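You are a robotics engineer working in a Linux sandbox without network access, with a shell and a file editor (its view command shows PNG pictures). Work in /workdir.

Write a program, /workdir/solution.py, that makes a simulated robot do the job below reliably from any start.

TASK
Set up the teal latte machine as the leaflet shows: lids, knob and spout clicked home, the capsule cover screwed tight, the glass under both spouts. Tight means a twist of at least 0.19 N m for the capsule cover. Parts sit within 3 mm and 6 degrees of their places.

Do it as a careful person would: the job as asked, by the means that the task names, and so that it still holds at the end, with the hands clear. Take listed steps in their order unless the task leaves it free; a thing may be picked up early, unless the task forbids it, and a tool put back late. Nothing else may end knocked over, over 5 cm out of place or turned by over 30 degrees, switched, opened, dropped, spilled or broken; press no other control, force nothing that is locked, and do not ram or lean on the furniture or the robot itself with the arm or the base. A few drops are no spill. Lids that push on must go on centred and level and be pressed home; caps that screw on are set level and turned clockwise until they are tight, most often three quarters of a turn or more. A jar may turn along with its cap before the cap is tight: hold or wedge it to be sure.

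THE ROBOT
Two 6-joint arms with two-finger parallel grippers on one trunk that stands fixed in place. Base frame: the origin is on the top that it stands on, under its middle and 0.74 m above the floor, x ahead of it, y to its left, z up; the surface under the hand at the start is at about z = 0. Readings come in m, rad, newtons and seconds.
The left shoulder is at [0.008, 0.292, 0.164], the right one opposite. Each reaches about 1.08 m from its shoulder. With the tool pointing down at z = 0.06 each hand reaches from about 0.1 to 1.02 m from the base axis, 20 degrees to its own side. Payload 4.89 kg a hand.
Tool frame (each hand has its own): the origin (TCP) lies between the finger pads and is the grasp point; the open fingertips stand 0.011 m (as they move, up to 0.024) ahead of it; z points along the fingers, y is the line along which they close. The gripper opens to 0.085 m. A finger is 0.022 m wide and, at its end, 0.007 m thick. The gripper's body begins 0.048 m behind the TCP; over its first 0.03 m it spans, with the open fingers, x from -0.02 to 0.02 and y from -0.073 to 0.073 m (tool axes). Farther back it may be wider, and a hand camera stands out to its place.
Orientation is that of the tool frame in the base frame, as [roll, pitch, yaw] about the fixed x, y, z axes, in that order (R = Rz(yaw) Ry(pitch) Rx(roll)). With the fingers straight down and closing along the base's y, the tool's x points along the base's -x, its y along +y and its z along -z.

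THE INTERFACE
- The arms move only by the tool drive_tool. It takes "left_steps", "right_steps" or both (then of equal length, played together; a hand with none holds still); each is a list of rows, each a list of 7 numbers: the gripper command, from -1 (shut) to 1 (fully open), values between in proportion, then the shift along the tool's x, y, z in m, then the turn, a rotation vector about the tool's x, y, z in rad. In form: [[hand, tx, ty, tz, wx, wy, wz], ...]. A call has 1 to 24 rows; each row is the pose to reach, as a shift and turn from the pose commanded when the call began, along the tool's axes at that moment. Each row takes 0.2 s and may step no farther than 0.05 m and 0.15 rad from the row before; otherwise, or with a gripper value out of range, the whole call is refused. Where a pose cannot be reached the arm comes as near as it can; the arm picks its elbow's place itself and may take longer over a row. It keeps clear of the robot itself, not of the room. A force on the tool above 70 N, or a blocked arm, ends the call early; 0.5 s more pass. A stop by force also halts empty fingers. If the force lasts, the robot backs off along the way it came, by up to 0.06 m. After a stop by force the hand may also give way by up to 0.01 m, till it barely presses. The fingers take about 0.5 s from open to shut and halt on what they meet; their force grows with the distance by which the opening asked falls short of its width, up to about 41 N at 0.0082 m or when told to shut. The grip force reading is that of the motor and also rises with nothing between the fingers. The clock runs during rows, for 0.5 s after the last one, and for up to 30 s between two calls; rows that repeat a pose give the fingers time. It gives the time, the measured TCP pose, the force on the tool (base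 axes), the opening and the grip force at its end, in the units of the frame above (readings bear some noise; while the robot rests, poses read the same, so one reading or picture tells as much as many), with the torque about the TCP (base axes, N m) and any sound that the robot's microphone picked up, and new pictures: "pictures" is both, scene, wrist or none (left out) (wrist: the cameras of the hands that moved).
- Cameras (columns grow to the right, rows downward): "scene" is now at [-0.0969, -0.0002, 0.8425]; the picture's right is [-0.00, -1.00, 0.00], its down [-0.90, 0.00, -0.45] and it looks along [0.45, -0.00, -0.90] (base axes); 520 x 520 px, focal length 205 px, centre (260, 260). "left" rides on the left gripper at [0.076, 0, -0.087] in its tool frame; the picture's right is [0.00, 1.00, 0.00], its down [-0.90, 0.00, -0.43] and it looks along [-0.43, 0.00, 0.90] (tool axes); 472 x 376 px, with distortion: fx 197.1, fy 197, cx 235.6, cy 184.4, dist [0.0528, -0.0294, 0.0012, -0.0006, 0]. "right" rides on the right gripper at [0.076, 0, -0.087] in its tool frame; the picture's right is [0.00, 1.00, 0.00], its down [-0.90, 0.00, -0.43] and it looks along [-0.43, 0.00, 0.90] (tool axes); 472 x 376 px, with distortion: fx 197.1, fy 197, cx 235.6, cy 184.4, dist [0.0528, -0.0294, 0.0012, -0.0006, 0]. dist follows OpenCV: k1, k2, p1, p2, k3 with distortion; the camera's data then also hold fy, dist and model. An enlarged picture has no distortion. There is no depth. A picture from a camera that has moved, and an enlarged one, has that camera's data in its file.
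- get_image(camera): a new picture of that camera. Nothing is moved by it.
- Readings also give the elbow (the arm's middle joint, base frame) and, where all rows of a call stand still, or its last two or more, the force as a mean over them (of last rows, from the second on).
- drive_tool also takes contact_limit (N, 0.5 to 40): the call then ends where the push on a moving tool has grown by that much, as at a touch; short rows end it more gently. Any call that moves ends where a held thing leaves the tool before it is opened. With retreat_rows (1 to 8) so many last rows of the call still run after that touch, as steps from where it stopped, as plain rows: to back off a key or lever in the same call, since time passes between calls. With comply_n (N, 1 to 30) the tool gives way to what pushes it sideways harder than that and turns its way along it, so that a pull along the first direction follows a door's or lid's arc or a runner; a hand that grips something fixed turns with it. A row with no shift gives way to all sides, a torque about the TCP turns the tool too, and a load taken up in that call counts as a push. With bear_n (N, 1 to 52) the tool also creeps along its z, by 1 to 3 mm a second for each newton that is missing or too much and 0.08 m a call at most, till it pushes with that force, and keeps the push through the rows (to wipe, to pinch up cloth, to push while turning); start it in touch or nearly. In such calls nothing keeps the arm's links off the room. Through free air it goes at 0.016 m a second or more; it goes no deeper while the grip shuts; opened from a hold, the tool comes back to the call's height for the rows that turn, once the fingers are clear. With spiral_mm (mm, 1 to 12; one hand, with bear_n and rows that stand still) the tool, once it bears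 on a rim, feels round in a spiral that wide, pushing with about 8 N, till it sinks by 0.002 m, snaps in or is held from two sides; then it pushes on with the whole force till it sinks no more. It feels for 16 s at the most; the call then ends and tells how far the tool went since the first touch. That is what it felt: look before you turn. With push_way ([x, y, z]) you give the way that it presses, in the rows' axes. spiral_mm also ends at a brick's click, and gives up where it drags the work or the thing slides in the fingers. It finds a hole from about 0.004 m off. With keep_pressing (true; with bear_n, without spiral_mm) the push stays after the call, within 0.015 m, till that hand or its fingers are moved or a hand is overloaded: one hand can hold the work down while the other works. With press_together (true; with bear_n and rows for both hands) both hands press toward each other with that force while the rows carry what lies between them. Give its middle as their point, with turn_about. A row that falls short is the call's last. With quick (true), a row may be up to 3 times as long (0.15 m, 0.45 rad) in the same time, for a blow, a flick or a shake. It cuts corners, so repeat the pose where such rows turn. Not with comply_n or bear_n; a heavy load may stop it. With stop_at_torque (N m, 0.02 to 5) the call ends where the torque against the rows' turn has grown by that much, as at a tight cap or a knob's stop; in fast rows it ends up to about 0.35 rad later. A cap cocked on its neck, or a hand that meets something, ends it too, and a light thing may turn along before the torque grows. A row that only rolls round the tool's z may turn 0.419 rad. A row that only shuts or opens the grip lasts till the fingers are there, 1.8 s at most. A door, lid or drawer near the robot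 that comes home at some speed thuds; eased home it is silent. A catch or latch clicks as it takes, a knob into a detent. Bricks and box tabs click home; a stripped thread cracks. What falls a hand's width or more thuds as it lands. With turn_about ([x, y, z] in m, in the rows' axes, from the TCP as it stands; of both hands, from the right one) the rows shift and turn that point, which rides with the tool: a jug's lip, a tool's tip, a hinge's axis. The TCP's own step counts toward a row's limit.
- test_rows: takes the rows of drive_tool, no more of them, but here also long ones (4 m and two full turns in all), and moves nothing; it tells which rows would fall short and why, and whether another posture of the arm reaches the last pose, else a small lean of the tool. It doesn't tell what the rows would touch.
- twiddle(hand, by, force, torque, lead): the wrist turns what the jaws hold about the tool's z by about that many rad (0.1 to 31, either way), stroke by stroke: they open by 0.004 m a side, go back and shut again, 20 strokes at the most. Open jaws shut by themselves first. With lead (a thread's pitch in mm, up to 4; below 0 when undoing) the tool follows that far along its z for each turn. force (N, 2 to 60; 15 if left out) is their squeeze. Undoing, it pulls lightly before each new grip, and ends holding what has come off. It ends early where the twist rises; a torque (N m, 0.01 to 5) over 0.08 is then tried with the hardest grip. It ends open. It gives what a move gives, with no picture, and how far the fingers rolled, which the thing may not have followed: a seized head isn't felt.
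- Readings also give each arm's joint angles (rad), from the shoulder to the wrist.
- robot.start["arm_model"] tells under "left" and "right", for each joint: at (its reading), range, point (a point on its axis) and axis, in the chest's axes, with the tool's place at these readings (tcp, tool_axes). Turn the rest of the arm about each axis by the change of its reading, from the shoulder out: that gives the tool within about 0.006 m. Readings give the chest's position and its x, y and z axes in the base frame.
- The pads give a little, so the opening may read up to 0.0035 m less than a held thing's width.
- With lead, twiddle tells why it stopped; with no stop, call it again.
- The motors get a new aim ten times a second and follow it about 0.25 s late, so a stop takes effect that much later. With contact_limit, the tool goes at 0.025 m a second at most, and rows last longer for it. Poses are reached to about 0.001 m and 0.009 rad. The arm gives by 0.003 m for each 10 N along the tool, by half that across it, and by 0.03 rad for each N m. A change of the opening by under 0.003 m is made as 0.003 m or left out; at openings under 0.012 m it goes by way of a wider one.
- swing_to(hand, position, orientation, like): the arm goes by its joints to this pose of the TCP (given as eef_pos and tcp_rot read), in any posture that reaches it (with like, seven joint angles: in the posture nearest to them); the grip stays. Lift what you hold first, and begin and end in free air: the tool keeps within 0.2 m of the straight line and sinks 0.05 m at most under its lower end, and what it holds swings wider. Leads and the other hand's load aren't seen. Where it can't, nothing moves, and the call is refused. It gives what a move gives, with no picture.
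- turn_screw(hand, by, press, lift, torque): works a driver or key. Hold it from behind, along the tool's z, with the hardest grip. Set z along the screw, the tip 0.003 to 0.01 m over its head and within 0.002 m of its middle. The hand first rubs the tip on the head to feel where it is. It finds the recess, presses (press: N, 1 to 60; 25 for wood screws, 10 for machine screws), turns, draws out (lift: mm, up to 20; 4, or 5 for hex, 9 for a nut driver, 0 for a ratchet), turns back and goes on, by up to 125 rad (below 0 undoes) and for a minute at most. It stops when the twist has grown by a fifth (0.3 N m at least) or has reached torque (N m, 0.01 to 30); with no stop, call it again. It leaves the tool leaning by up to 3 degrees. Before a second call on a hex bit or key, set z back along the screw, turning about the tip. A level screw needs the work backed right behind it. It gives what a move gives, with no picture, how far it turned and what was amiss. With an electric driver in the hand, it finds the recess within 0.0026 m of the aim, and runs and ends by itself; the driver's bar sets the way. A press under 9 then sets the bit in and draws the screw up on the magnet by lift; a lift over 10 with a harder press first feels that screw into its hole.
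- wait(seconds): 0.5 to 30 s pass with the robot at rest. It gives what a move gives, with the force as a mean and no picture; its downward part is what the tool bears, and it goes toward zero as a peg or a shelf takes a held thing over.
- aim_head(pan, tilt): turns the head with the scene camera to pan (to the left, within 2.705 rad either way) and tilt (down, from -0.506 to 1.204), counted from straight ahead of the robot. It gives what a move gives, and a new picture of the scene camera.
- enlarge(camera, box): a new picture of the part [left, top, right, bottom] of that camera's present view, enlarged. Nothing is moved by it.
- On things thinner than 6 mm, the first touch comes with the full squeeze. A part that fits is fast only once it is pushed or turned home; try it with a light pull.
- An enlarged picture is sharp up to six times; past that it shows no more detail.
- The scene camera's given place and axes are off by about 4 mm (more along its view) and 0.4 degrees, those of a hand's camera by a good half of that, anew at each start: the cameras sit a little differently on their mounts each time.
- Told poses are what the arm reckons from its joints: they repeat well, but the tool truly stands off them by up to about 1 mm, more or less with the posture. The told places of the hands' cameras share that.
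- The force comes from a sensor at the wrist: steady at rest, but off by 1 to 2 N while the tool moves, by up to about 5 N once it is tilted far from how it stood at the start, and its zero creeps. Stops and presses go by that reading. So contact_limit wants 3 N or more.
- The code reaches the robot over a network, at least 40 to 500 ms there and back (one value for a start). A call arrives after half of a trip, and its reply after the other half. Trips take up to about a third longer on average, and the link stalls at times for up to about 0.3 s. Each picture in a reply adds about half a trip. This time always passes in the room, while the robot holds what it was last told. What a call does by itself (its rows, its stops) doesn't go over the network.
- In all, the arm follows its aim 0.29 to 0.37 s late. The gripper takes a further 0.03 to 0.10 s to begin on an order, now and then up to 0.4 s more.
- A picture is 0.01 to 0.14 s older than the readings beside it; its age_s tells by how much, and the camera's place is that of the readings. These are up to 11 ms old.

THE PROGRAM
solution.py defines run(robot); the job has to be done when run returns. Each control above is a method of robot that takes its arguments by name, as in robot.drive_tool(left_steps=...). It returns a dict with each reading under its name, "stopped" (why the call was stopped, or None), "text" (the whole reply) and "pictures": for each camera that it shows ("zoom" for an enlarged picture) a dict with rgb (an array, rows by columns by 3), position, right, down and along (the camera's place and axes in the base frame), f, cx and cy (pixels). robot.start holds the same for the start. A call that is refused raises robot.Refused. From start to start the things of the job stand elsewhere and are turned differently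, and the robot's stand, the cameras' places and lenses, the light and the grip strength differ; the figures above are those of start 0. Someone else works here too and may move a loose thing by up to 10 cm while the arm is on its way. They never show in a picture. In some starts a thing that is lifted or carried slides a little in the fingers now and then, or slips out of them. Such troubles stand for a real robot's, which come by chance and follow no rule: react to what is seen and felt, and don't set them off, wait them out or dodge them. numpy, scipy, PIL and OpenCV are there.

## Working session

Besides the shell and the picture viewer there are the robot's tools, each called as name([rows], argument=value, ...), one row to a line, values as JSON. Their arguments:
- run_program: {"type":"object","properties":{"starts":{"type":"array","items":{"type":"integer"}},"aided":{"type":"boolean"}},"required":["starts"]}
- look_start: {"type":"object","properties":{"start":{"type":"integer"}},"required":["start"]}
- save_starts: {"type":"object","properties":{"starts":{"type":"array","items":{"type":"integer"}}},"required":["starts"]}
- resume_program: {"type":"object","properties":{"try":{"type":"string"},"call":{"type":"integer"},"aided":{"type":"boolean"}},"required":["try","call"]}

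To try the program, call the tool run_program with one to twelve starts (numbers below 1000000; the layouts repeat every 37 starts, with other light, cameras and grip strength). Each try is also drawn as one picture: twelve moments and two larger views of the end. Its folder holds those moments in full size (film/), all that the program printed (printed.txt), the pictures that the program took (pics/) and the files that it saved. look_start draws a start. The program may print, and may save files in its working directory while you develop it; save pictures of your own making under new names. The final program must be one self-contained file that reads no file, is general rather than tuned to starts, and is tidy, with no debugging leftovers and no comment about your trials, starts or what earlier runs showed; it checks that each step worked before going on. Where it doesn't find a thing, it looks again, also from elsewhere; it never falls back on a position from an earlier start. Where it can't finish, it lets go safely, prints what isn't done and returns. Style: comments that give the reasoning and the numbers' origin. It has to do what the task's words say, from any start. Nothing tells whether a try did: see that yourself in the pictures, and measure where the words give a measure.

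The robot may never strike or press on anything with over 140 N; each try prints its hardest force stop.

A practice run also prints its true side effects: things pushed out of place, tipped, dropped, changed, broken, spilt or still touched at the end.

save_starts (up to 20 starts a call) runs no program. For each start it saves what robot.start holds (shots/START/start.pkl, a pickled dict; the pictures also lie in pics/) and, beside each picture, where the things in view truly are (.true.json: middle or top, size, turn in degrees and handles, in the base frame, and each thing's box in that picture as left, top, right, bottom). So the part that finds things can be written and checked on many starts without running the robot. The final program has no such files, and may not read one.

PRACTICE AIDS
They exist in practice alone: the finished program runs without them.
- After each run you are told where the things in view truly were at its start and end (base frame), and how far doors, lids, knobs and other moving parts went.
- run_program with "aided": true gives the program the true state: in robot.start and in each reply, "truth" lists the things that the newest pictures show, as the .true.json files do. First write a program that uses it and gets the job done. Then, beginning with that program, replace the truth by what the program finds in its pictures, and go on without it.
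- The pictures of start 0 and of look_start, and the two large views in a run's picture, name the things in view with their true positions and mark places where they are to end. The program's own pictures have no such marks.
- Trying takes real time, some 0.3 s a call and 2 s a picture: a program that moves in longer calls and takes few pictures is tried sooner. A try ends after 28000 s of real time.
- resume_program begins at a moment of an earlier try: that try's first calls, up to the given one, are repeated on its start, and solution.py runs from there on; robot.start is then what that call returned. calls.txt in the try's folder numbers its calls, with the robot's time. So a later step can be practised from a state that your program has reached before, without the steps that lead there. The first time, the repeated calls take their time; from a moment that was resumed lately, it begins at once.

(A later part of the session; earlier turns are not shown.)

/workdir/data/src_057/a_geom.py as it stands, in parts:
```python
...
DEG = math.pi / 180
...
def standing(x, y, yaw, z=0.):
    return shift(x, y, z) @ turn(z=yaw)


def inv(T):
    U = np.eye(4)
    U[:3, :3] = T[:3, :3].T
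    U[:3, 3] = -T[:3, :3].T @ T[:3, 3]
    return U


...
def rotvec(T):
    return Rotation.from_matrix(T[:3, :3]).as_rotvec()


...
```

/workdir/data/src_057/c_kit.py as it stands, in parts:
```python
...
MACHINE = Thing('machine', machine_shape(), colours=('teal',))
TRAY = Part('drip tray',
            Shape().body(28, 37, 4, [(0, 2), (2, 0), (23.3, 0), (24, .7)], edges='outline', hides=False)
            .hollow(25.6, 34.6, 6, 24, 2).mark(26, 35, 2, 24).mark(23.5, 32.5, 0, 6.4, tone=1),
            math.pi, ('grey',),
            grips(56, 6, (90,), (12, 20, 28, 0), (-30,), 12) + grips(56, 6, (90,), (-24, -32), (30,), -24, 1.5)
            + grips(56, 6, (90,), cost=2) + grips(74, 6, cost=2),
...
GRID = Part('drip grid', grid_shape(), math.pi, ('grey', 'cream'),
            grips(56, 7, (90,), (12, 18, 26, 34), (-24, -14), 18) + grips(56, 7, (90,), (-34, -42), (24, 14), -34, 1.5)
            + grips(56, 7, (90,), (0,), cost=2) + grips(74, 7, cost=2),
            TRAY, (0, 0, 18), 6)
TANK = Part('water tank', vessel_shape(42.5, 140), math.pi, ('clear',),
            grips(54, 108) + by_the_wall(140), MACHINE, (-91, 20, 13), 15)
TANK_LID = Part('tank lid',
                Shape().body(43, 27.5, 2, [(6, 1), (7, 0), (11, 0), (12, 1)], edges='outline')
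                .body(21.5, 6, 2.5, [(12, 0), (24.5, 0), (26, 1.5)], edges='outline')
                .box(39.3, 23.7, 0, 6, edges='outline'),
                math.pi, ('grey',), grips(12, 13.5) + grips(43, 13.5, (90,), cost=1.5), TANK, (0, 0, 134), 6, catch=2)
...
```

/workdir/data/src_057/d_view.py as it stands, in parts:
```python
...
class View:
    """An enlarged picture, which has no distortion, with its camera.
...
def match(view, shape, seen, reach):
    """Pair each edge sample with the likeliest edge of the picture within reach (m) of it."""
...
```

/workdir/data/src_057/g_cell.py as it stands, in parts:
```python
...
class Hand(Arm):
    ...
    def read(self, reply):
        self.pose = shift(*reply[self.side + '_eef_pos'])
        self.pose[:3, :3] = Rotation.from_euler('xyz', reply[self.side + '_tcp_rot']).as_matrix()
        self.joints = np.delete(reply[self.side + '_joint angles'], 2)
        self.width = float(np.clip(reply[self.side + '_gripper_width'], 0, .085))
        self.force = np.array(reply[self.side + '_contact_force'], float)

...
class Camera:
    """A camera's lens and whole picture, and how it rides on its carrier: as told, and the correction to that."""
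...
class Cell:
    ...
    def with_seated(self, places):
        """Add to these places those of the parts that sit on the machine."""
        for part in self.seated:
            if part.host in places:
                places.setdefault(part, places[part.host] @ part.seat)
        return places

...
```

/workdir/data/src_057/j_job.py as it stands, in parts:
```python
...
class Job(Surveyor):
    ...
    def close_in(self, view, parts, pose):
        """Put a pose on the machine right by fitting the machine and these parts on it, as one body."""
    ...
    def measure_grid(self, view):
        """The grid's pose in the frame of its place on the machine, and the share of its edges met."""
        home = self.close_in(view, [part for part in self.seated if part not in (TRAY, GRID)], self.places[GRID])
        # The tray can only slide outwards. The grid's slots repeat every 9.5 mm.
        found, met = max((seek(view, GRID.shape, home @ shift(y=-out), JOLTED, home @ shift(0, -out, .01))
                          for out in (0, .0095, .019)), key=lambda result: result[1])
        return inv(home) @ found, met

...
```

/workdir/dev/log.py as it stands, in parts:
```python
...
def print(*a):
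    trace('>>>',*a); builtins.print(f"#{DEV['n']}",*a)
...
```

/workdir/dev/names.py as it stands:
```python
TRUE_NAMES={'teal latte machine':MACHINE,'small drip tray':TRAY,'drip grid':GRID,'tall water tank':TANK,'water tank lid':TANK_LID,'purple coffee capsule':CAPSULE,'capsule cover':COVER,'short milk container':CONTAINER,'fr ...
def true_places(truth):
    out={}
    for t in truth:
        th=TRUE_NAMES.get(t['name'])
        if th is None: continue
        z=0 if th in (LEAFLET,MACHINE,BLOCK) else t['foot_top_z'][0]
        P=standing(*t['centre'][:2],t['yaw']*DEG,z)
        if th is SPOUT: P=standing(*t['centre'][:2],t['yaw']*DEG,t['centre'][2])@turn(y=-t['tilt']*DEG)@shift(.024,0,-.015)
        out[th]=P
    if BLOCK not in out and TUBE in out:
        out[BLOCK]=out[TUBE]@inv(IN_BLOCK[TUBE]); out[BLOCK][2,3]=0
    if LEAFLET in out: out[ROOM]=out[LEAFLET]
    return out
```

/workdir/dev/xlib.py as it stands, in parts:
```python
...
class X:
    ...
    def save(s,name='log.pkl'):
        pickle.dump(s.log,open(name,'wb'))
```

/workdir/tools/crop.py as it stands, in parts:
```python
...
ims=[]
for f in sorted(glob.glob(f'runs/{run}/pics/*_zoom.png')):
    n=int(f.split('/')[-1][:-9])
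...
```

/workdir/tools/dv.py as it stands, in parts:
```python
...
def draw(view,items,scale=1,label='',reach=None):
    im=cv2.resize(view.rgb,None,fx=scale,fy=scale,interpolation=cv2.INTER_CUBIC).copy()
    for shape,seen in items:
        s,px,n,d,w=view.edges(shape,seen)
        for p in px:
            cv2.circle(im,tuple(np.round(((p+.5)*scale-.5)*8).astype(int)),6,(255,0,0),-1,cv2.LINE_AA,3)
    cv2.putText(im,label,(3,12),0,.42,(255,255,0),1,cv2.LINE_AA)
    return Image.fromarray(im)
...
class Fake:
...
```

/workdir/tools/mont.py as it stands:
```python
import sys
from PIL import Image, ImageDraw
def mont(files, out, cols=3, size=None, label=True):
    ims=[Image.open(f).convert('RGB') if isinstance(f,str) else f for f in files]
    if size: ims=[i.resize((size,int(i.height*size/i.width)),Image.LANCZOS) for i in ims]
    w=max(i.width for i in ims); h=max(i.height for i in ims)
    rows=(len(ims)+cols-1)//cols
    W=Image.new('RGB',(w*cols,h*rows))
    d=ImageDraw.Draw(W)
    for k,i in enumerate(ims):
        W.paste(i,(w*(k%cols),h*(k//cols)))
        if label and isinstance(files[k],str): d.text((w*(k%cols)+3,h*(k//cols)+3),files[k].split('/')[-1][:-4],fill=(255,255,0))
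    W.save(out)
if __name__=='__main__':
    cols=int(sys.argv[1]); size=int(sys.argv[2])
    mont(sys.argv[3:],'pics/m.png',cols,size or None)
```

```bash
cd /workdir && grep -v -E "enlarge" runs/057_start1256/calls.txt | cut -c1-170 | awk 'NR>=120 && NR<=330' | head -220
```

```text
271 445.1 s drive_tool
272 447.5 s drive_tool
273 448.9 s drive_tool
274 451.6 s drive_tool
285 457.1 s drive_tool
287 460.2 s drive_tool
288 464.5 s drive_tool
289 467.5 s drive_tool
290 470.1 s drive_tool
291 471.5 s drive_tool
292 473.7 s drive_tool
293 478.0 s drive_tool
304 485.3 s drive_tool
305 486.9 s drive_tool
307 488.9 s drive_tool
308 491.1 s drive_tool
310 493.0 s drive_tool
311 495.2 s drive_tool
322 500.6 s drive_tool
325 504.7 s drive_tool
326 506.1 s drive_tool
327 507.5 s drive_tool
328 508.9 s drive_tool
329 510.3 s drive_tool
330 513.0 s drive_tool
331 514.4 s drive_tool
332 517.0 s drive_tool
343 522.4 s drive_tool
345 525.5 s drive_tool
346 530.1 s drive_tool
347 533.2 s drive_tool
348 535.6 s drive_tool
349 537.0 s drive_tool
350 539.2 s drive_tool
351 543.5 s drive_tool
362 550.9 s drive_tool
363 552.5 s drive_tool
365 554.5 s drive_tool
366 556.6 s drive_tool
368 558.6 s drive_tool
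369 560.8 s drive_tool
380 566.2 s drive_tool
383 570.3 s drive_tool
384 571.7 s drive_tool
385 573.1 s drive_tool
386 574.5 s drive_tool
387 575.9 s drive_tool
388 578.8 s drive_tool
389 580.2 s drive_tool
390 582.8 s drive_tool
401 588.3 s drive_tool
403 591.3 s drive_tool
404 596.0 s drive_tool
405 599.1 s drive_tool
406 601.5 s drive_tool
407 602.9 s drive_tool
408 605.1 s drive_tool
409 609.4 s drive_tool
411 614.9 s drive_tool
412 617.9 s drive_tool
413 619.3 s drive_tool
415 621.2 s drive_tool
416 623.7 s drive_tool
418 625.7 s drive_tool
419 627.9 s drive_tool
427 634.3 s drive_tool
428 639.7 s drive_tool
431 643.6 s drive_tool
432 645.0 s drive_tool
433 646.4 s drive_tool
434 647.8 s drive_tool
435 649.2 s drive_tool
436 652.6 s drive_tool
437 654.0 s drive_tool
438 656.6 s drive_tool
448 663.4 s drive_tool
449 669.1 s drive_tool
450 670.1 s drive_tool
451 671.3 s drive_tool
453 673.2 s drive_tool
454 676.6 s drive_tool
456 678.5 s drive_tool
457 681.1 s drive_tool
461 686.9 s drive_tool
462 693.2 s drive_tool
465 697.2 s drive_tool
466 698.6 s drive_tool
467 700.0 s drive_tool
468 701.4 s drive_tool
469 702.8 s drive_tool
470 705.1 s drive_tool
471 733.7 s twiddle
472 758.8 s twiddle
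473 760.2 s drive_tool
474 762.9 s drive_tool
482 768.9 s drive_tool
483 772.4 s drive_tool
485 775.2 s drive_tool
486 779.9 s drive_tool
487 783.0 s drive_tool
488 785.4 s drive_tool
489 786.8 s drive_tool
490 789.0 s drive_tool
491 793.8 s drive_tool
499 800.5 s drive_tool
500 802.1 s drive_tool
502 804.1 s drive_tool
503 806.3 s drive_tool
505 808.2 s drive_tool
506 810.5 s drive_tool
513 814.8 s drive_tool
516 819.1 s drive_tool
517 823.0 s drive_tool
523 827.0 s drive_tool
526 831.2 s drive_tool
527 835.2 s drive_tool
533 845.5 s drive_tool
534 847.7 s drive_tool
535 850.6 s drive_tool
537 853.6 s drive_tool
538 855.8 s drive_tool
539 857.2 s drive_tool
540 859.8 s drive_tool
546 868.1 s drive_tool
547 869.4 s drive_tool
549 871.3 s drive_tool
550 873.5 s drive_tool
552 875.5 s drive_tool
553 876.9 s drive_tool
554 878.3 s drive_tool
555 879.7 s drive_tool
556 881.1 s drive_tool
557 883.4 s drive_tool
564 891.6 s drive_tool
565 893.1 s drive_tool
566 898.9 s drive_tool
569 903.1 s drive_tool
570 904.5 s drive_tool
571 905.9 s drive_tool
572 907.3 s drive_tool
573 908.8 s drive_tool
574 911.0 s drive_tool
576 912.9 s drive_tool
577 914.3 s drive_tool
578 918.3 s drive_tool
584 922.2 s drive_tool
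587 926.3 s drive_tool
588 927.7 s drive_tool
589 929.1 s drive_tool
590 930.5 s drive_tool
591 931.9 s drive_tool
592 933.2 s drive_tool
594 935.2 s drive_tool
595 936.6 s drive_tool
596 938.0 s drive_tool
597 939.4 s drive_tool
598 940.8 s drive_tool
599 942.2 s drive_tool
600 943.6 s drive_tool
602 945.6 s drive_tool
603 947.0 s drive_tool
604 948.4 s drive_tool
605 949.8 s drive_tool
606 951.2 s drive_tool
607 952.6 s drive_tool
608 955.1 s drive_tool
609 956.5 s drive_tool
610 959.1 s drive_tool
617 963.5 s drive_tool
619 966.5 s drive_tool
620 971.2 s drive_tool
621 974.2 s drive_tool
622 977.6 s drive_tool
623 979.4 s drive_tool
624 981.6 s drive_tool
625 986.4 s drive_tool
627 992.1 s drive_tool
628 996.3 s drive_tool
629 997.7 s drive_tool
631 999.6 s drive_tool
632 1002.9 s drive_tool
634 1004.8 s drive_tool
635 1006.2 s drive_tool
636 1008.8 s drive_tool
643 1015.3 s drive_tool
644 1018.8 s drive_tool
646 1021.5 s drive_tool
647 1025.7 s drive_tool
648 1028.8 s drive_tool
649 1031.4 s drive_tool
650 1032.8 s drive_tool
651 1035.0 s drive_tool
652 1039.3 s drive_tool
654 1044.3 s drive_tool
655 1047.7 s drive_tool
656 1052.9 s drive_tool
659 1057.2 s drive_tool
660 1058.5 s drive_tool
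661 1062.8 s drive_tool
662 1064.2 s drive_tool
663 1066.8 s drive_tool
669 1073.5 s drive_tool
670 1074.9 s drive_tool
672 1076.8 s drive_tool
673 1079.9 s drive_tool
675 1081.8 s drive_tool
676 1083.2 s drive_tool
677 1084.6 s drive_tool
678 1086.0 s drive_tool
679 1087.4 s drive_tool
680 1090.0 s drive_tool
```

```bash
cd /workdir && R=runs/057_start1256; cat $R/pics/$(ls $R/pics | grep json | sed -n 100p); echo; python3 - <<'E'
import glob,re,cv2,numpy as np
def pics(R):
    calls=[l.split() for l in open(R+'/calls.txt') if re.match(r'\d+ ',l)]
    ns=[int(c[0]) for c in calls if c[3]=='enlarge']
    fs=sorted(glob.glob(R+'/pics/*_zoom.png'),key=lambda f:int(f.split('/')[-1].split('_')[0]))
    print(len(ns),len(fs)); return dict(zip(ns,fs))
def sheet(R,ns,out,cols=3):
    P=pics(R); ims=[]
    for n in ns:
        im=cv2.imread(P[n]); s=480/max(im.shape[:2]); im=cv2.resize(im,None,fx=s,fy=s,interpolation=cv2.INTER_AREA)
        c=np.zeros((480,480,3),np.uint8); c[:im.shape[0],:im.shape[1]]=im; cv2.putText(c,str(n),(4,20),0,.7,(0,255,255),2); ims.append(c)
    while len(ims)%cols: ims.append(ims[0]*0)
    cv2.imwrite(out,np.vstack([np.hstack(ims[i:i+cols]) for i in range(0,len(ims),cols)]))
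sheet('runs/057_start1256',[286,294,344,352,402,410],'pics/g1256.png')
sheet('runs/057_start1237',[558,559,589,592,595,616],'pics/s1237.png')
E
```

```text
{"position": [-0.0997, 0.006, 0.8404], "right": [0.0985, -0.9951, 0.0], "down": [-0.9053, -0.0896, -0.4152], "along": [0.4131, 0.0409, -0.9097], "f": 1286.2, "cx": 274.9, "cy": 355.6, "age_s": 0.068}
447 447
315 315
```

View /workdir/pics/g1256.png

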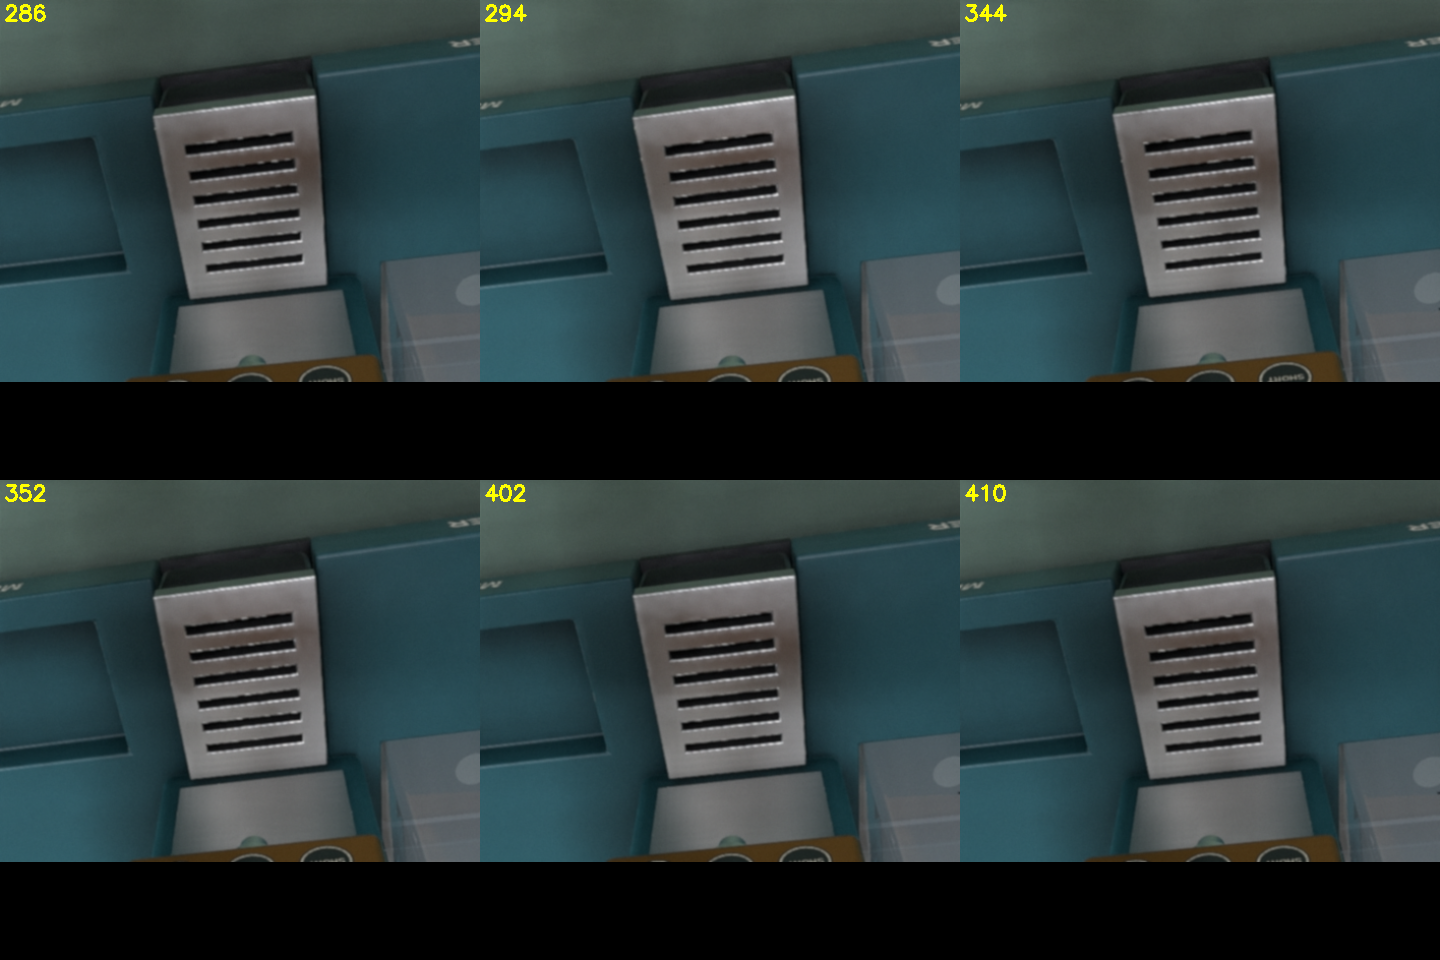

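View /workdir/pics/s1237.png

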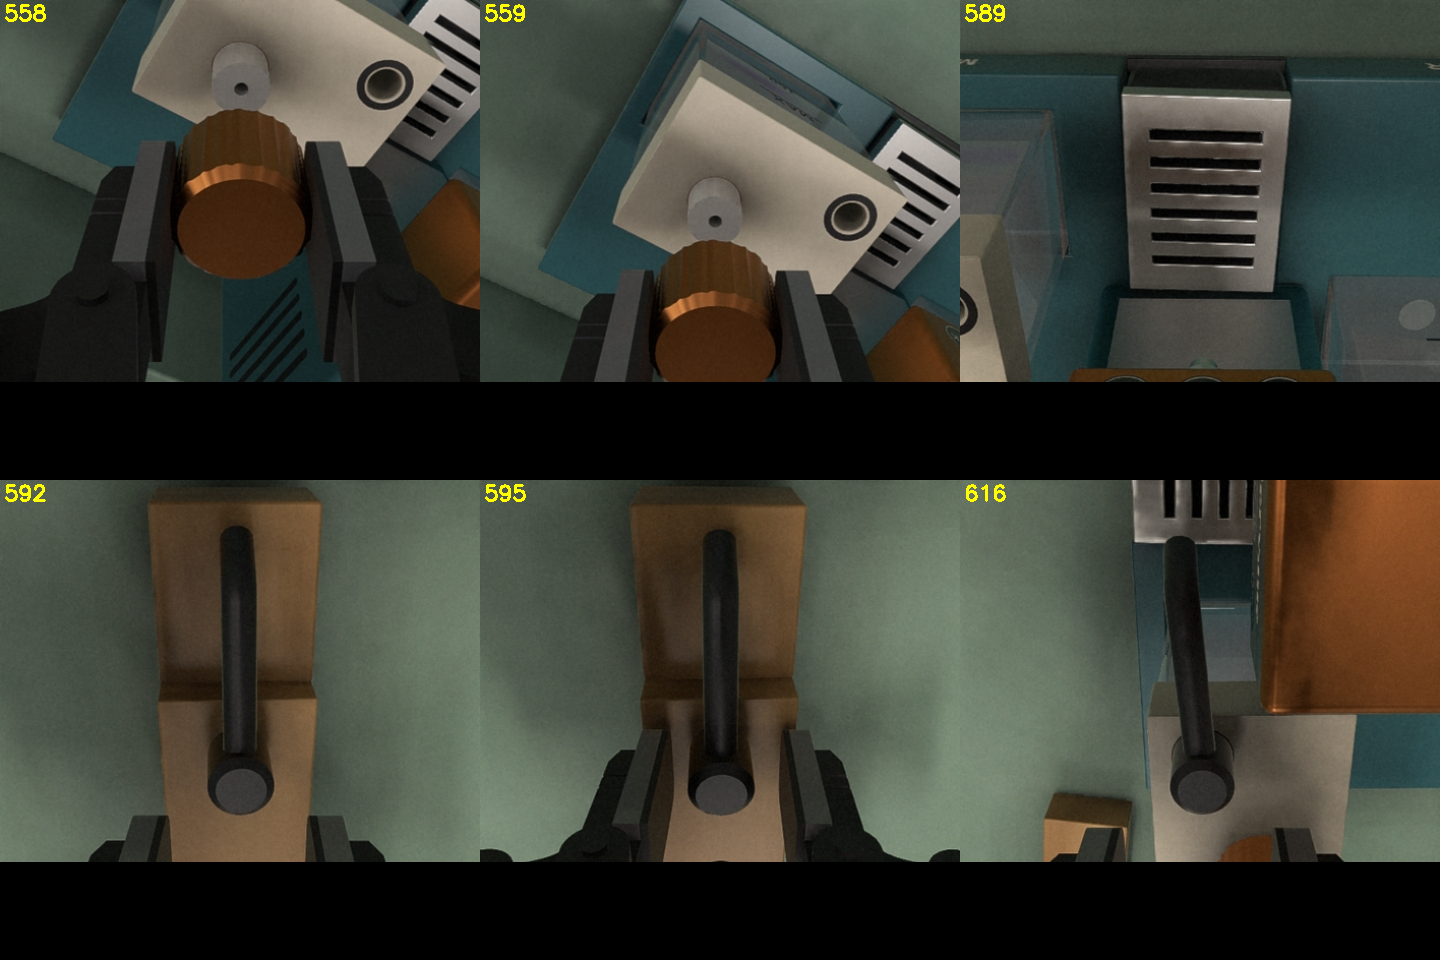

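```bash
cd /workdir && cat tools/dv.py && sed -n 1,230p src/d_view.py && grep -n -A12 "^GRID = \|^TRAY = " src/c_kit.py
```

```text
import sys,pickle,glob,os
sys.path.insert(0,'/workdir/tools')
for _f in sorted(glob.glob('/workdir/src/*.py')):
    exec(compile(open(_f).read(),_f,'exec'))
from mont import mont
from PIL import Image
np.set_printoptions(precision=2,suppress=True,linewidth=170)
def draw(view,items,scale=1,label='',reach=None):
    im=cv2.resize(view.rgb,None,fx=scale,fy=scale,interpolation=cv2.INTER_CUBIC).copy()
    for shape,seen in items:
        s,px,n,d,w=view.edges(shape,seen)
        for p in px:
            cv2.circle(im,tuple(np.round(((p+.5)*scale-.5)*8).astype(int)),6,(255,0,0),-1,cv2.LINE_AA,3)
    cv2.putText(im,label,(3,12),0,.42,(255,255,0),1,cv2.LINE_AA)
    return Image.fromarray(im)
exec(open('/workdir/dev/names.py').read())
BY_NAME={t.name:t for t in PARTS+[MACHINE,BLOCK,LEAFLET,ROOM,BENCH,MAST]}
def load_log(run):
    L=pickle.load(open(glob.glob(f'/workdir/runs/{run}*/log.pkl')[0],'rb'))
    for p in L: p['rgb']=cv2.imdecode(p['rgb'],cv2.IMREAD_UNCHANGED)
    return L
class Fake:
    def __init__(s,i=0): s.start=pickle.load(open(f'/workdir/shots/{i}/start.pkl','rb'))
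def job_at(p,start=0):
    j=Job(Fake(start)); j.places={BY_NAME[k]:v for k,v in p['places'].items()}
    for h in j.hands:
        d=p['hands'][h.side]; h.pose=d['pose']; h.joints=d['joints']; h.width=d['width']; h.camera.mount[:]=d['mount']; h.camera.on_carrier=d.get('on_carrier',h.camera.on_carrier); h.load=d['load'] and (BY_NAME[d['load'][0]],d['load'][1])
    j.seated=[BY_NAME[n] for n in p.get('seated',[])]
    j.dropped={BY_NAME[n] for n in p.get('dropped',[])}
    j.scene.mount[:]=p.get('scene_mount',0)
    if p['cam']=='scene': j.scene.on_carrier=Camera(p,np.eye(4)).on_carrier
    return j
def view_of(p,j=None):
    j=j or job_at(p); h=[h for h in j.hands if h.side==p['cam']]; h=h[0] if h else None
    return j,h,j.outlook(h,picture=p)

# ----------------------------------------------------- pictures and fitting

# What an edge counts that is out of sight: about as much as one that meets something by chance.
UNSEEN = .25
CHANCE = np.random.default_rng(0)


class View:
    """An enlarged picture, which has no distortion, with its camera.

    'told' is the camera's pose as the robot reckons it; 'mount' (shared by all views of
    that camera) holds the correction for how it really sits. What may hide an edge is listed in
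    'places' (the things, as far as they are known), in 'screens' (the hands, as shape and
    pose) and in 'balls' (the arms, as x, y, z and radius).
    """

    def __init__(self, picture, told, mount, places, screens, balls):
        self.rgb, self.size = picture['rgb'], np.array(picture['rgb'].shape[1::-1])
        self.f, self.centre = picture['f'], np.array([picture['cx'], picture['cy']]) - .5
        self.told, self.mount, self.places, self.screens, self.balls = told, mount, places, screens, balls
        self._slopes = {}

    @property
    def pose(self):
        return self.told @ nudge(self.mount)

    def shrunk(self, factor):
        cx, cy = (self.centre + .5) * factor
        rgb = cv2.resize(self.rgb, None, fx=factor, fy=factor, interpolation=cv2.INTER_AREA)
        return View(dict(rgb=rgb, f=self.f * factor, cx=cx, cy=cy),
                    self.told, self.mount, self.places, self.screens, self.balls)

    def pixels(self, in_camera):
        return in_camera[..., :2] / np.maximum(in_camera[..., 2:], 1e-3) * self.f + self.centre

    def project(self, points):
        return self.pixels(apply(inv(self.pose), points))

    def inside(self, pixels, border=3):
        return ((pixels > border) & (pixels < self.size - 1 - border)).all(-1)

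    def tints(self, blur, black):
        """Log brightness, log(red / green) and log(blue / green): alike in light and in shade.

        'black' is added first, to keep the grain of dark places down.
        """
        light = cv2.GaussianBlur(np.log(self.rgb.astype(np.float32) + black), (0, 0), blur)
        return np.dstack([light.mean(2), light[..., ::2] - light[..., 1:2]])

    def slopes(self, blur):
        """The tints' gradients at this blur, along x and then along y, each in units of its own grain."""
        if blur not in self._slopes:
            image = self.tints(blur, 25)
            gx, gy = cv2.Sobel(image, -1, 1, 0), cv2.Sobel(image, -1, 0, 1)
            grain = np.percentile(np.hypot(gx[::3, ::3], gy[::3, ::3]), 35, axis=(0, 1))
            grain = np.float32(math.sqrt(3) * np.maximum(grain, np.array([.012, .004, .004]) / blur))
            self._slopes[blur] = np.dstack([gx / grain, gy / grain])
        return self._slopes[blur]

    def crests(self):
        """For each of eight directions, how firm an edge across it lies within a pixel or two."""
        gx, gy = np.dsplit(self.slopes(1.2), 2)
        xx, xy, yy = (gx * gx).sum(2), (gx * gy).sum(2), (gy * gy).sum(2)
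        out = np.zeros((8, *xx.shape), np.float32)
        for k in range(8):
            c, s = math.cos(k * math.pi / 8), math.sin(k * math.pi / 8)
            strength = np.sqrt(np.maximum(3 * (c * c * xx + 2 * c * s * xy + s * s * yy) - 2 * (xx + yy), 0))
            crest = firmness(strength) * (strength > .92 * cv2.dilate(strength, None))
            out[k] = cv2.blur(cv2.dilate(crest, None), (3, 3))
        out[:, [0, -1]] = out[:, :, [0, -1]] = UNSEEN
        return out

    def roughly_met(self, in_camera, normals, weight):
        """The share of these edge samples that lie on a crest, for each row of their points in the camera's frame."""
        column, row = np.clip(np.rint(self.pixels(np.float32(in_camera))), 0, self.size - 1).astype(int).T
        direction = np.rint(np.arctan2(normals[:, 1], normals[:, 0]) * 8 / math.pi).astype(int) % 8
        return weight @ self.crests[direction[:, None], row, column] / weight.sum()

    def response(self, pixels, normals, tone, blur, averaged):
        """How strong an edge across these normals is at these pixels (rows by columns).

        Some edges are averaged over five places along them, which halves the grain.
        """
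        steps = [averaged * normals[..., ::-1] * (k, -k) for k in (-6, -3, 0, 3, 6)]
        g = sum(cv2.remap(self.slopes(blur), (pixels + step).astype(np.float32), None, cv2.INTER_LINEAR)
                for step in steps) * np.where(averaged, .4, .2)
        nx, ny = normals[..., :1], normals[..., 1:]
        across = g[..., :3] * nx + g[..., 3:] * ny
        along = g[..., 3:] * nx - g[..., :3] * ny
        strength = np.sqrt(np.maximum((across ** 2 - 2 * along ** 2).sum(-1), 0))
        return np.where(tone * across.sum(-1) < 0, 0, strength)

    def hidden(self, in_camera, own=None):
        """Which of these points of the camera's frame lie behind something other than their own shape."""
        pose = self.pose
        middles, rays = apply(inv(pose), self.balls[:, :3]), unit(in_camera)
        along = rays @ middles.T
        hidden = ((along > 0) & (along < np.linalg.norm(in_camera, axis=1)[:, None])
                  & ((middles ** 2).sum(1) - along ** 2 < self.balls[:, 3] ** 2)).any(1)
        for screen, place in self.screens + [(thing.shape, place) for thing, place in self.places.items()]:
            if screen.solids and screen.solids is not getattr(own, 'solids', None) and not hidden.all():
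                there = inv(place) @ pose
                hidden[~hidden] = screen.hides(apply(there, in_camera[~hidden]), there[:3, 3], 1.2 * MM)
        return hidden

    def facing(self, shape, seen):
        """The samples of a shape that face the camera; their points in its frame, normals in the picture, weights.

        'seen' is the shape's pose in the camera's frame.
        """
        s = shape.samples[shape.shown(inv(seen)[:3, 3])]
        points = apply(seen, s[:, :3])
        step = self.pixels(apply(seen, s[:, :3] + 1e-4 * s[:, 3:6])) - self.pixels(points)
        # An edge that runs towards the camera is foreshortened, and counts for less.
        share = np.minimum(np.linalg.norm(step, axis=1) * np.abs(points[:, 2]) / self.f / 1e-4, 1)
        # So do marks on a face that is seen at a grazing angle, since they crowd together.
        squarely = np.abs((unit(points) @ seen[:3, :3] * s[:, 6:9]).sum(1))
        share *= np.where((s[:, 6:9] == s[:, 9:12]).all(1), np.minimum(squarely / .3, 1), 1)
        keep = share > .25
        return s[keep], points[keep], unit(step[keep])[:, ::-1] * (1, -1), (share * s[:, 14])[keep]

    def edges(self, shape, seen):
        """Those of the facing samples that show in the picture; their pixels, normals, depths and weights."""
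        s, points, normals, weight = self.facing(shape, seen)
        pixels = self.pixels(points)
        keep = self.inside(pixels) & (points[:, 2] > .03)
        keep[keep] = ~self.hidden(points[keep], shape)
        return s[keep], pixels[keep], normals[keep], points[keep, 2], weight[keep]


def firmness(strength):
    """0 for grain, towards 1 for any true edge: strong edges must not outvote faint ones."""
    return strength ** 2 / (strength ** 2 + 9)


def match(view, shape, seen, reach):
    """Pair each edge sample with the likeliest edge of the picture within reach (m) of it."""
    s, pixels, normals, depth, weight = view.edges(shape, seen)
    if len(s) < 4:
        return None
    scale = view.f / np.median(depth)
    span = max(2.5, reach * scale)
    offsets = np.linspace(-span, span, 2 * min(30, int(2 * span)) + 1)
    probe = pixels[:, None] + normals[:, None] * offsets[:, None]
    # The edges of clear things are always faint. Others are averaged where they run straight for 24 pixels.
    averaged = shape.clear | (s[:, 15] * scale > 24)
    strength = view.response(probe, normals[:, None], s[:, 13:14], 1.2 if span < 12 else 2., averaged[:, None, None])
    left, middle, right = strength[:, :-2], strength[:, 1:-1], strength[:, 2:]
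    merit = ((middle >= left) & (middle > right)) * firmness(middle) * middle ** .25
    merit = merit * np.exp(-(offsets[1:-1] / span) ** 2 * 1.5)
    row, best = np.arange(len(s)), merit.argmax(1)
    a, b, c = left[row, best], middle[row, best], right[row, best]
    peak = np.clip((a - c) / np.minimum(2 * (a - 2 * b + c), -1e-6), -.5, .5)
    offset = offsets[best + 1] + peak * (offsets[1] - offsets[0])
    return dict(points=s[:, :3], normals=normals, found=pixels + normals * offset[:, None],
                metres=depth / view.f, full=weight, weight=weight * firmness(b) * (merit[row, best] > 0))


def fit(terms, spread, reaches, start=0.):
    """Move the parameters from their start till the shapes' edges lie on those of the pictures.

    terms: (view, shape, function from the parameters to the shape's pose in the camera's frame).
    spread: how large each parameter is expected to be. reaches: the shrinking search width, in mm.
    Gives the parameters and the share of the edges that were met.
    """
    x = np.zeros(len(spread)) + start
    for reach in reaches:
        pairs = [(view, seen, match(view, shape, seen(x), reach * MM)) for view, shape, seen in terms]
        pairs = [pair for pair in pairs if pair[2]]
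        if not pairs:
            return x, 0.

        def gaps(x):
            return np.concatenate([((view.pixels(apply(seen(x), m['points'])) - m['found'])
                                    * m['normals']).sum(1) * m['metres'] for view, seen, m in pairs])

        weight, full, metres = (np.concatenate([m[key] for _, _, m in pairs])
                                for key in ('weight', 'full', 'metres'))
        gap = gaps(x)
        slope = np.array([(gaps(x + step) - gap) / 1e-3 for step in np.diag(spread * 1e-3)]).T
        # Neighbouring samples err together, hence the generous 0.6 mm for each.
        noise = np.maximum(.6 * MM, metres)
        here, change = x / spread, np.zeros(len(x))
        for _ in range(6):
            width = np.maximum(reach * .3 * MM, .6 * metres)
            w = weight / (1 + ((gap + slope @ change) / width) ** 2) ** 2 / noise ** 2
            normal = slope.T @ (slope * w[:, None]) + np.eye(len(x))
            change = -np.linalg.solve(normal, slope.T @ (w * gap) + here)
        x = x + change * spread
    met = np.exp(-(gaps(x) / np.maximum(.7 * MM, 1.3 * metres)) ** 2)
    return x, float((weight * met).sum() / full.sum())


def refit(view, shape, pose, spread, reaches=(5, 3, 2, 1.2, .8, .8), about=None):
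    """A shape's pose by this view, and the share of its edges that it shows there.

    The spread counts in the shape's own frame, or in the frame 'about'.
    """
    about = pose if about is None else about
    seen, rest = inv(view.pose) @ about, inv(about) @ pose
    x, met = fit([(view, shape, lambda x: seen @ nudge(x) @ rest)], spread, reaches)
    return about @ nudge(x) @ rest, met


def visible(view, shape, pose):
    """The share of a shape's edges, of those that face the camera, that nothing hides or cuts off."""
    seen = inv(view.pose) @ pose
    return len(view.edges(shape, seen)[0]) / max(1, len(view.facing(shape, seen)[0]))


def hunt(view, shape, pose, spread, about):
    """The few shifts and turns, of thousands within this spread, that bring most of a shape's edges together."""
    s, _, normals, depth, weight = view.edges(shape, inv(view.pose) @ pose)
    if len(s) < 8:
        return []
    some = np.s_[::1 + len(s) // 100]
    points, seen = apply(inv(about) @ pose, s[some, :3]), inv(view.pose) @ about
    best = np.zeros((1, 6))
    # Each round scatters less widely round the best of the last, and looks at a finer picture (pixels to the mm).
    for scatter, fineness, kept in ((1, .7, 24), (.3, 1, 14), (.12, 1.6, 6)):
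        coarse = view.shrunk(min(1., fineness / MM * np.median(depth) / view.f))
        tries = np.vstack([best, *(best[:, None] + CHANCE.normal(0, scatter, (len(best), 4000 // len(best), 6)))])
        steps = tries * spread
        moved = points @ Rotation.from_rotvec(-steps[:, 3:]).as_matrix() + steps[:, None, :3]
        merits = coarse.roughly_met(apply(seen, moved), normals[some], weight[some]) - .003 * (tries ** 2).sum(1)
        chosen = []
        for _ in range(kept):
            chosen.append(merits.argmax())
215:TRAY = Part('drip tray',
216-            Shape().body(28, 37, 4, [(0, 2), (2, 0), (23.3, 0), (24, .7)], edges='outline', hides=False)
217-            .hollow(25.6, 34.6, 6, 24, 2).mark(26, 35, 2, 24).mark(23.5, 32.5, 0, 6.4, tone=1),
218-            math.pi, ('grey',),
219-            grips(56, 6, (90,), (12, 20, 28, 0), (-30,), 12) + grips(56, 6, (90,), (-24, -32), (30,), -24, 1.5)
220-            + grips(56, 6, (90,), cost=2) + grips(74, 6, cost=2),
221-            MACHINE, (3, -45, 8), 20)
222:GRID = Part('drip grid', grid_shape(), math.pi, ('grey', 'cream'),
223-            grips(56, 7, (90,), (12, 18, 26, 34), (-24, -14), 18) + grips(56, 7, (90,), (-34, -42), (24, 14), -34, 1.5)
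224-            + grips(56, 7, (90,), (0,), cost=2) + grips(74, 7, cost=2),
225-            TRAY, (0, 0, 18), 6)
226-TANK = Part('water tank', vessel_shape(42.5, 140), math.pi, ('clear',),
227-            grips(54, 108) + by_the_wall(140), MACHINE, (-91, 20, 13), 15)
228-TANK_LID = Part('tank lid',
229-                Shape().body(43, 27.5, 2, [(6, 1), (7, 0), (11, 0), (12, 1)], edges='outline')
230-                .body(21.5, 6, 2.5, [(12, 0), (24.5, 0), (26, 1.5)], edges='outline')
231-                .box(39.3, 23.7, 0, 6, edges='outline'),
232-                math.pi, ('grey',), grips(12, 13.5) + grips(43, 13.5, (90,), cost=1.5), TANK, (0, 0, 134), 6, catch=2)
233-# The low grips fetch it out from under the collar round an arm's foot.
234-CAPSULE = Part('capsule',
```

```bash
cd /workdir && cat src/g_cell.py
```

```text
# -------------------------------------------------------------- the robot

class Trouble(Exception):
    """A step has not worked; the text tells what was seen or felt."""


class Hand(Arm):
    """An arm with its latest readings, its camera, and what it holds: (part, its pose in the tool)."""

    def __init__(self, side, start):
        super().__init__(start['arm_model'][side]['point'][0])
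        self.side = side
        self.opening = .085
        self.load = None
        self.read(start)
        self.camera = Camera(start['pictures'][side], self.pose)

    def read(self, reply):
        self.pose = shift(*reply[self.side + '_eef_pos'])
        self.pose[:3, :3] = Rotation.from_euler('xyz', reply[self.side + '_tcp_rot']).as_matrix()
        self.joints = np.delete(reply[self.side + '_joint angles'], 2)
        self.width = float(np.clip(reply[self.side + '_gripper_width'], 0, .085))
        self.force = np.array(reply[self.side + '_contact_force'], float)

    @property
    def load_pose(self):
        return self.pose @ self.load[1]

    @property
    def pads_yaw(self):
        """The heading of the pads' faces, across the line along which they close."""
        return math.atan2(-self.pose[0, 1], self.pose[1, 1])

    def carrying_to(self, pose):
        """The tool pose that brings the load to this pose."""
        return pose @ inv(self.load[1])


class Camera:
    """A camera's lens and whole picture, and how it rides on its carrier: as told, and the correction to that."""

    def __init__(self, picture, carrier):
        self.whole = {key: picture[key] for key in ('rgb', 'f', 'cx', 'cy')}
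        told = shift(*picture['position'])
        told[:3, :3] = Rotation.from_matrix(np.transpose([picture[k] for k in ('right', 'down', 'along')])).as_matrix()
        self.on_carrier = inv(carrier) @ told
        self.mount = np.zeros(6)


def eased(length):
    """Stops from 0 to 1 along a way that is this many full steps long, slower at both ends.

    The last stop comes twice: the arm lags by a third of a second, and readings are wanted at rest.
    """
    speeds = [min(1., .35 * (k + 1)) for k in range(int(length / 2) + 3)]
    count = next(n for n in range(1, len(speeds) + 1) if 2 * sum(speeds[:n]) >= length)
    steps = np.array(speeds[:count] + speeds[count - 1::-1] + [0])
    return np.cumsum(steps) / steps.sum()


class Cell:
    """The robot, and where the things are thought to be."""

    def __init__(self, robot):
        self.robot = robot
        self.hands = [Hand('left', robot.start), Hand('right', robot.start)]
        self.scene = Camera(robot.start['pictures']['scene'], np.eye(4))
        self.places = {BENCH: np.eye(4), MAST: np.eye(4)}
        self.seated = []
        # The parts that have fallen at some time, and so may lie in any attitude.
        self.dropped = set()
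        # (thing, pose) for where a missing thing may be: still to be looked at, and looked at in vain.
        self.hunches, self.tried = [], []
        # Where to search first. The arms' feet hide most from the scene camera.
        self.trail = [hand.foot for hand in self.hands]
        self.last_seen = {}
        # Whether the part in work has clicked home or has been screwed tight.
        self.fast = False
        # Whether the machine has had a jolt since the parts that lie loose on it were last seen.
        self.shaken = False
        # After one hard stop, every move is made slowly and ends at a touch.
        self.wary = False

    def call(self, control, **arguments):
        try:
            reply = getattr(self.robot, control)(**arguments)
        except self.robot.Refused as refusal:
            raise Trouble(f'{control} was refused: {refusal}') from refusal
        for hand in self.hands:
            if hand.side + '_eef_pos' in reply:
                hand.read(reply)
        self.fast |= 'snap' in reply['text']
        self.wary |= 'passed its limit' in str(reply['stopped'])
        for hand in self.hands:
            stop = str(hand.side + '_steps' in arguments and reply['stopped'])
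            hand.margin += .012 * ('on something' in stop)
            # Shut on a load, the fingers stand some 8 mm wider than they are asked to.
            if hand.load and ('left the tool' in stop or hand.width < hand.opening + MM):
                part, pose, hand.load = hand.load[0], hand.load_pose, None
                # It has fallen into its seat, if it was over that, or else onto the bench.
                seat = self.places[part.host] @ part.seat if part.host in self.places else np.eye(4)
                over = norm(seat[:2, 3] - pose[:2, 3]) < .03
                self.dropped.add(part)
                self.lose(part, standing(*pose[:2, 3], yaw_of(pose), over * seat[2, 3]))
                # It may still hang between the fingers, where no search would find it.
                self.jaws(hand, opened(hand.width))
                raise Trouble(f'the {part.name} has slipped out of the fingers')
        return reply

    def other(self, hand):
        return self.hands[hand is self.hands[0]]

    def unfitted(self):
        return [part for part in PARTS if part not in self.seated]

    def missing(self):
        held = [hand.load[0] for hand in self.hands if hand.load]
        return [thing for thing in (MACHINE, BLOCK, *PARTS) if thing not in (*self.places, *self.seated, *held)]

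    def attitudes(self, things):
        """(thing, rest, span of headings) for each way in which these things may stand or lie.

        Much looks nearly the same turned by half, so each half turn counts as a way of its own.
        """
        return [(thing, rest, (start, min(start + math.pi, last))) for thing in things
                for rest, (first, last) in thing.rests + thing.falls * (thing in self.dropped)
                for start in np.arange(first, max(last, first + DEG), math.pi)]

    def lose(self, thing, pose):
        """Give up a thing's place, with those of the parts on it, and search from this pose on."""
        stuck = [part for part in IN_BLOCK if part not in self.seated]
        for lost in (thing, *{MACHINE: self.seated, BLOCK: stuck}.get(thing, ())):
            self.places.pop(lost, None)
        self.hunches.append((thing, pose))
        self.trail = [pose[:3, 3]]
        self.last_seen[thing] = pose

    def open_hunches(self):
        """The hunches that are still worth a look; the block's holes count among them."""
        holes = [(part, self.places[BLOCK] @ hole) for part, hole in IN_BLOCK.items() if BLOCK in self.places]
        return [(thing, pose) for thing, pose in holes + self.hunches
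                if thing in self.missing() and vacant(thing, pose, self.places)
                and not any(other is thing and alike(thing, pose, there) for other, there in self.tried)]

    def with_seated(self, places):
        """Add to these places those of the parts that sit on the machine."""
        for part in self.seated:
            if part.host in places:
                places.setdefault(part, places[part.host] @ part.seat)
        return places

    def space(self, hand, beside=True):
        """The hand's room among all that is known or suspected, with the other arm beside it or not."""
        places = self.with_seated({**dict(self.open_hunches()[::-1]), **self.places})
        return Space(hand, places, self.other(hand), self.other(hand).joints if beside else None)

    def drive(self, hand, poses, **options):
        """Play these tool poses as rows. Gives the last reply, at the first stop at the latest."""
        origin = hand.pose
        for first in range(0, len(poses), 24):
            steps = [inv(origin) @ pose for pose in poses[first:first + 24]]
            rows = [[hand.opening / .0425 - 1, *map(float, step[:3, 3]), *map(float, rotvec(step))] for step in steps]
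            reply = self.call('drive_tool', **{hand.side + '_steps': rows}, **options)
            if reply['stopped']:
                break
            origin = origin @ steps[-1]
        return reply

    def line(self, hand, goal, step=.02, **options):
        """Go straight to the goal, by at most this step (m) a row."""
        way = inv(hand.pose) @ goal
        length = max(norm(way[:3, 3]) / step, norm(rotvec(way)) / .1)
        return self.drive(hand, [between(hand.pose, goal, share) for share in eased(length)], **options)

    def go(self, hand, goal, step=.02, **options):
        """Go straight to the goal, where nothing should be in the way."""
        self.arrive(hand, goal, self.line(hand, goal, step, **(self.guard() | options)))

    def guard(self):
        """15 N is well above what the wrist's sensor is off by in a tilted, moving hand."""
        return dict(contact_limit=15) if self.wary else {}

    def arrive(self, hand, goal, reply):
        if reply['stopped']:
            raise Trouble(f'the {hand.side} hand was {reply["stopped"].split(";")[0]}')
        if norm(hand.pose[:3, 3] - goal[:3, 3]) > .01:
            raise Trouble(f'the {hand.side} hand fell short of its goal')

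    def settle(self, hand, goal, point=(0, 0, 0), within=.2 * MM):
        """Work off what the joints' play leaves between the goal and this point of the tool."""
        for _ in range(4):
            if norm((apply(goal, point) - apply(hand.pose, point))[:2]) < within:
                break
            self.go(hand, goal)

    def jaws(self, hand, opening):
        hand.opening = float(np.clip(opening, 0, .085))
        self.drive(hand, [hand.pose] * 2)

    def route(self, hand, joints, patience=200):
        """While a thing's place isn't known, the hand keeps above the tallest."""
        return self.space(hand).route(hand.joints, joints, hand.width, hand.load, .25 * bool(self.missing()), patience)

    def gets_to(self, hand, postures):
        """Go to the first of these postures to which there is a free way, and tell whether there was one."""
        for joints in postures:
            if np.abs(joints - hand.joints).max() < .01:
                return True
            if (way := self.route(hand, joints)) is not None:
                self.follow(hand, way, self.guard())
                return True
        return False

    def travel(self, hand, goal, feeling=0.):
        """Go to this tool pose by a way that is clear of everything. The planner has found one before, by chance.

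        Within the distance 'feeling' of the goal the hand goes slowly and stops at a touch.
        """
        way = self.route(hand, hand.solve(goal)[0], 1000)
        if way is None:
            raise Trouble(f'no free way for the {hand.side} hand')
        points = hand.links(way)[0][:, :3, 3]
        near = np.argmax(np.linalg.norm(points - points[-1], axis=1) < feeling) if feeling else len(way)
        for stretch, guard in ((way[:near + 1], self.guard()), (way[near:], dict(contact_limit=8))):
            if len(stretch) > 1:
                self.follow(hand, stretch, guard)

    def follow(self, hand, way, guard):
        poses = hand.links(way)[0]
        # Rows may step 0.05 m and 0.15 rad; a load is carried more gently.
        lengths = [max(norm(b[:3, 3] - a[:3, 3]) / (.03 if hand.load else .04), norm(rotvec(inv(a) @ b)) / .125)
                   for a, b in zip(poses, poses[1:])]
        along = np.r_[0, np.cumsum(lengths)]
        stops = eased(along[-1]) * along[-1]
        rows = hand.links(np.transpose([np.interp(stops, along, q) for q in way.T]))[0]
        self.arrive(hand, poses[-1], self.drive(hand, rows, **guard))

    def outlook(self, hand, joints=None, picture=None):
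        """What this hand's camera (None: the scene camera) has in sight, as the arm stands or with these joints.

        Without a picture it serves to work out what would show.
        """
        camera, carrier, shapes, balls = hand.camera if hand else self.scene, np.eye(4), [], []
        for each in self.hands:
            supposed = each is hand and joints is not None
            poses, links = each.links(joints if supposed else each.joints)
            pose = poses[0] if supposed else each.pose
            carrier = pose if each is hand else carrier
            balls.append(np.c_[links[0], each.RADII])
            shapes.append((hand_shape(round(each.width, 3)), pose))
            if each.load:
                shapes.append((each.load[0].shape, pose @ each.load[1]))
        return View(picture or camera.whole, carrier @ camera.on_carrier, camera.mount,
                    self.places, shapes, np.vstack(balls))

    def look(self, hand, points, margin=.012):
        """A picture by this hand's camera (None: the scene camera), enlarged to these points and a margin (m)."""
        view = self.outlook(hand)
        in_camera = apply(inv(view.pose), points)
        pixels, pad = view.pixels(in_camera), margin * view.f / max(in_camera[:, 2].min(), .05)
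        low, high = np.clip(pixels.min(0) - pad, 0, view.size), np.clip(pixels.max(0) + pad, 0, view.size)
        # Enlarging by more than six shows no more detail.
        span = view.size * np.clip(((high - low) / view.size).max(), 1 / 6, 1)
        corner = np.clip((low + high - span) / 2, 0, view.size - span)
        box = [int(round(edge)) for edge in (*corner, *(corner + span))]
        reply = self.call('enlarge', camera=hand.side if hand else 'scene', box=box)
        return self.outlook(hand, picture=reply['pictures']['zoom'])
```

```bash
cd /workdir && cat > dev/t130.py <<'E'
exec(open('/workdir/tools/dv.py').read())
import json,re
def pics(R):
    calls=[l.split() for l in open(R+'/calls.txt') if re.match(r'\d+ ',l)]
    ns=[int(c[0]) for c in calls if c[3]=='enlarge']
    fs=sorted(glob.glob(R+'/pics/*_zoom.png'),key=lambda f:int(f.split('/')[-1].split('_')[0]))
    return dict(zip(ns,fs))
def mkview(f,places,mount=np.zeros(6)):
    p=json.load(open(f[:-3]+'json')); p['rgb']=cv2.imread(f)[...,::-1].copy()
    return View(p,Camera(p,np.eye(4)).on_carrier,mount,places,[],np.array([[9,9,9,.001]]))
if __name__=='__main__':
    R='/workdir/runs/057_start1256'; P=pics(R); ims=[]
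    for n in (286,294,344,352,402,410):
        j=Job(Fake(0)); j.places[MACHINE]=standing(.3065,.0485,-83*DEG); j.seated=[TRAY,GRID,TANK,TANK_LID]; j.with_seated(j.places)
        v=mkview(P[n],j.places)
        home=j.close_in(v,[TANK,TANK_LID],j.places[GRID]); d=inv(j.places[GRID])@home
        off,met=j.measure_grid(v)
        print(n,'home',d[:3,3]*1e3,rotvec(d)/DEG,'off',off[:3,3]*1e3,rotvec(off)/DEG,round(met,2))
        M=home@inv(j.places[GRID])@j.places[MACHINE]
        ims.append(draw(v,[(MACHINE.shape,inv(v.pose)@M),(GRID.shape,inv(v.pose)@home@off)],1,str(n)))
    W,H=ims[0].size; S=Image.new('RGB',(2*W,H)); S.paste(ims[0],(0,0)); S.paste(ims[3],(W,0)); S.save('/workdir/pics/g1256b.png')
E
python3 dev/t130.py; python3 - <<'E'
import glob,re,cv2,numpy as np
R='/workdir/runs/057_start1237'
calls=[l.split() for l in open(R+'/calls.txt') if re.match(r'\d+ ',l)]
P=dict(zip([int(c[0]) for c in calls if c[3]=='enlarge'],sorted(glob.glob(R+'/pics/*_zoom.png'),key=lambda f:int(f.split('/')[-1].split('_')[0]))))
cv2.imwrite('/workdir/pics/s1237b.png',np.hstack([cv2.resize(cv2.imread(P[n]),(520,414)) for n in (599,603,604)]))
E
```

```text
286 home [-0.86 -2.04 -0.  ] [0.08 0.07 0.11] off [ 1.09 -1.06  3.78] [-0.39 -0.65 -0.08] 0.86
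294 home [-0.99 -2.26  0.11] [0.09 0.07 0.1 ] off [ 1.02 -0.71  3.18] [-0.05 -0.35  0.1 ] 0.87
344 home [-0.71 -2.14  0.09] [0.09 0.07 0.09] off [ 1.04 -1.77  3.87] [-0.39 -0.38 -0.38] 0.85
352 home [-0.87 -2.27  0.01] [0.08 0.07 0.11] off [ 1.08 -1.27  3.41] [-0.15 -0.66 -0.35] 0.85
402 home [-0.61 -2.07  0.05] [0.09 0.07 0.11] off [ 0.95 -1.66  3.6 ] [-0.24 -0.54 -0.12] 0.85
410 home [-0.75 -2.25  0.12] [0.09 0.06 0.1 ] off [ 0.95 -1.31  3.42] [-0.25 -0.43 -0.05] 0.86
```

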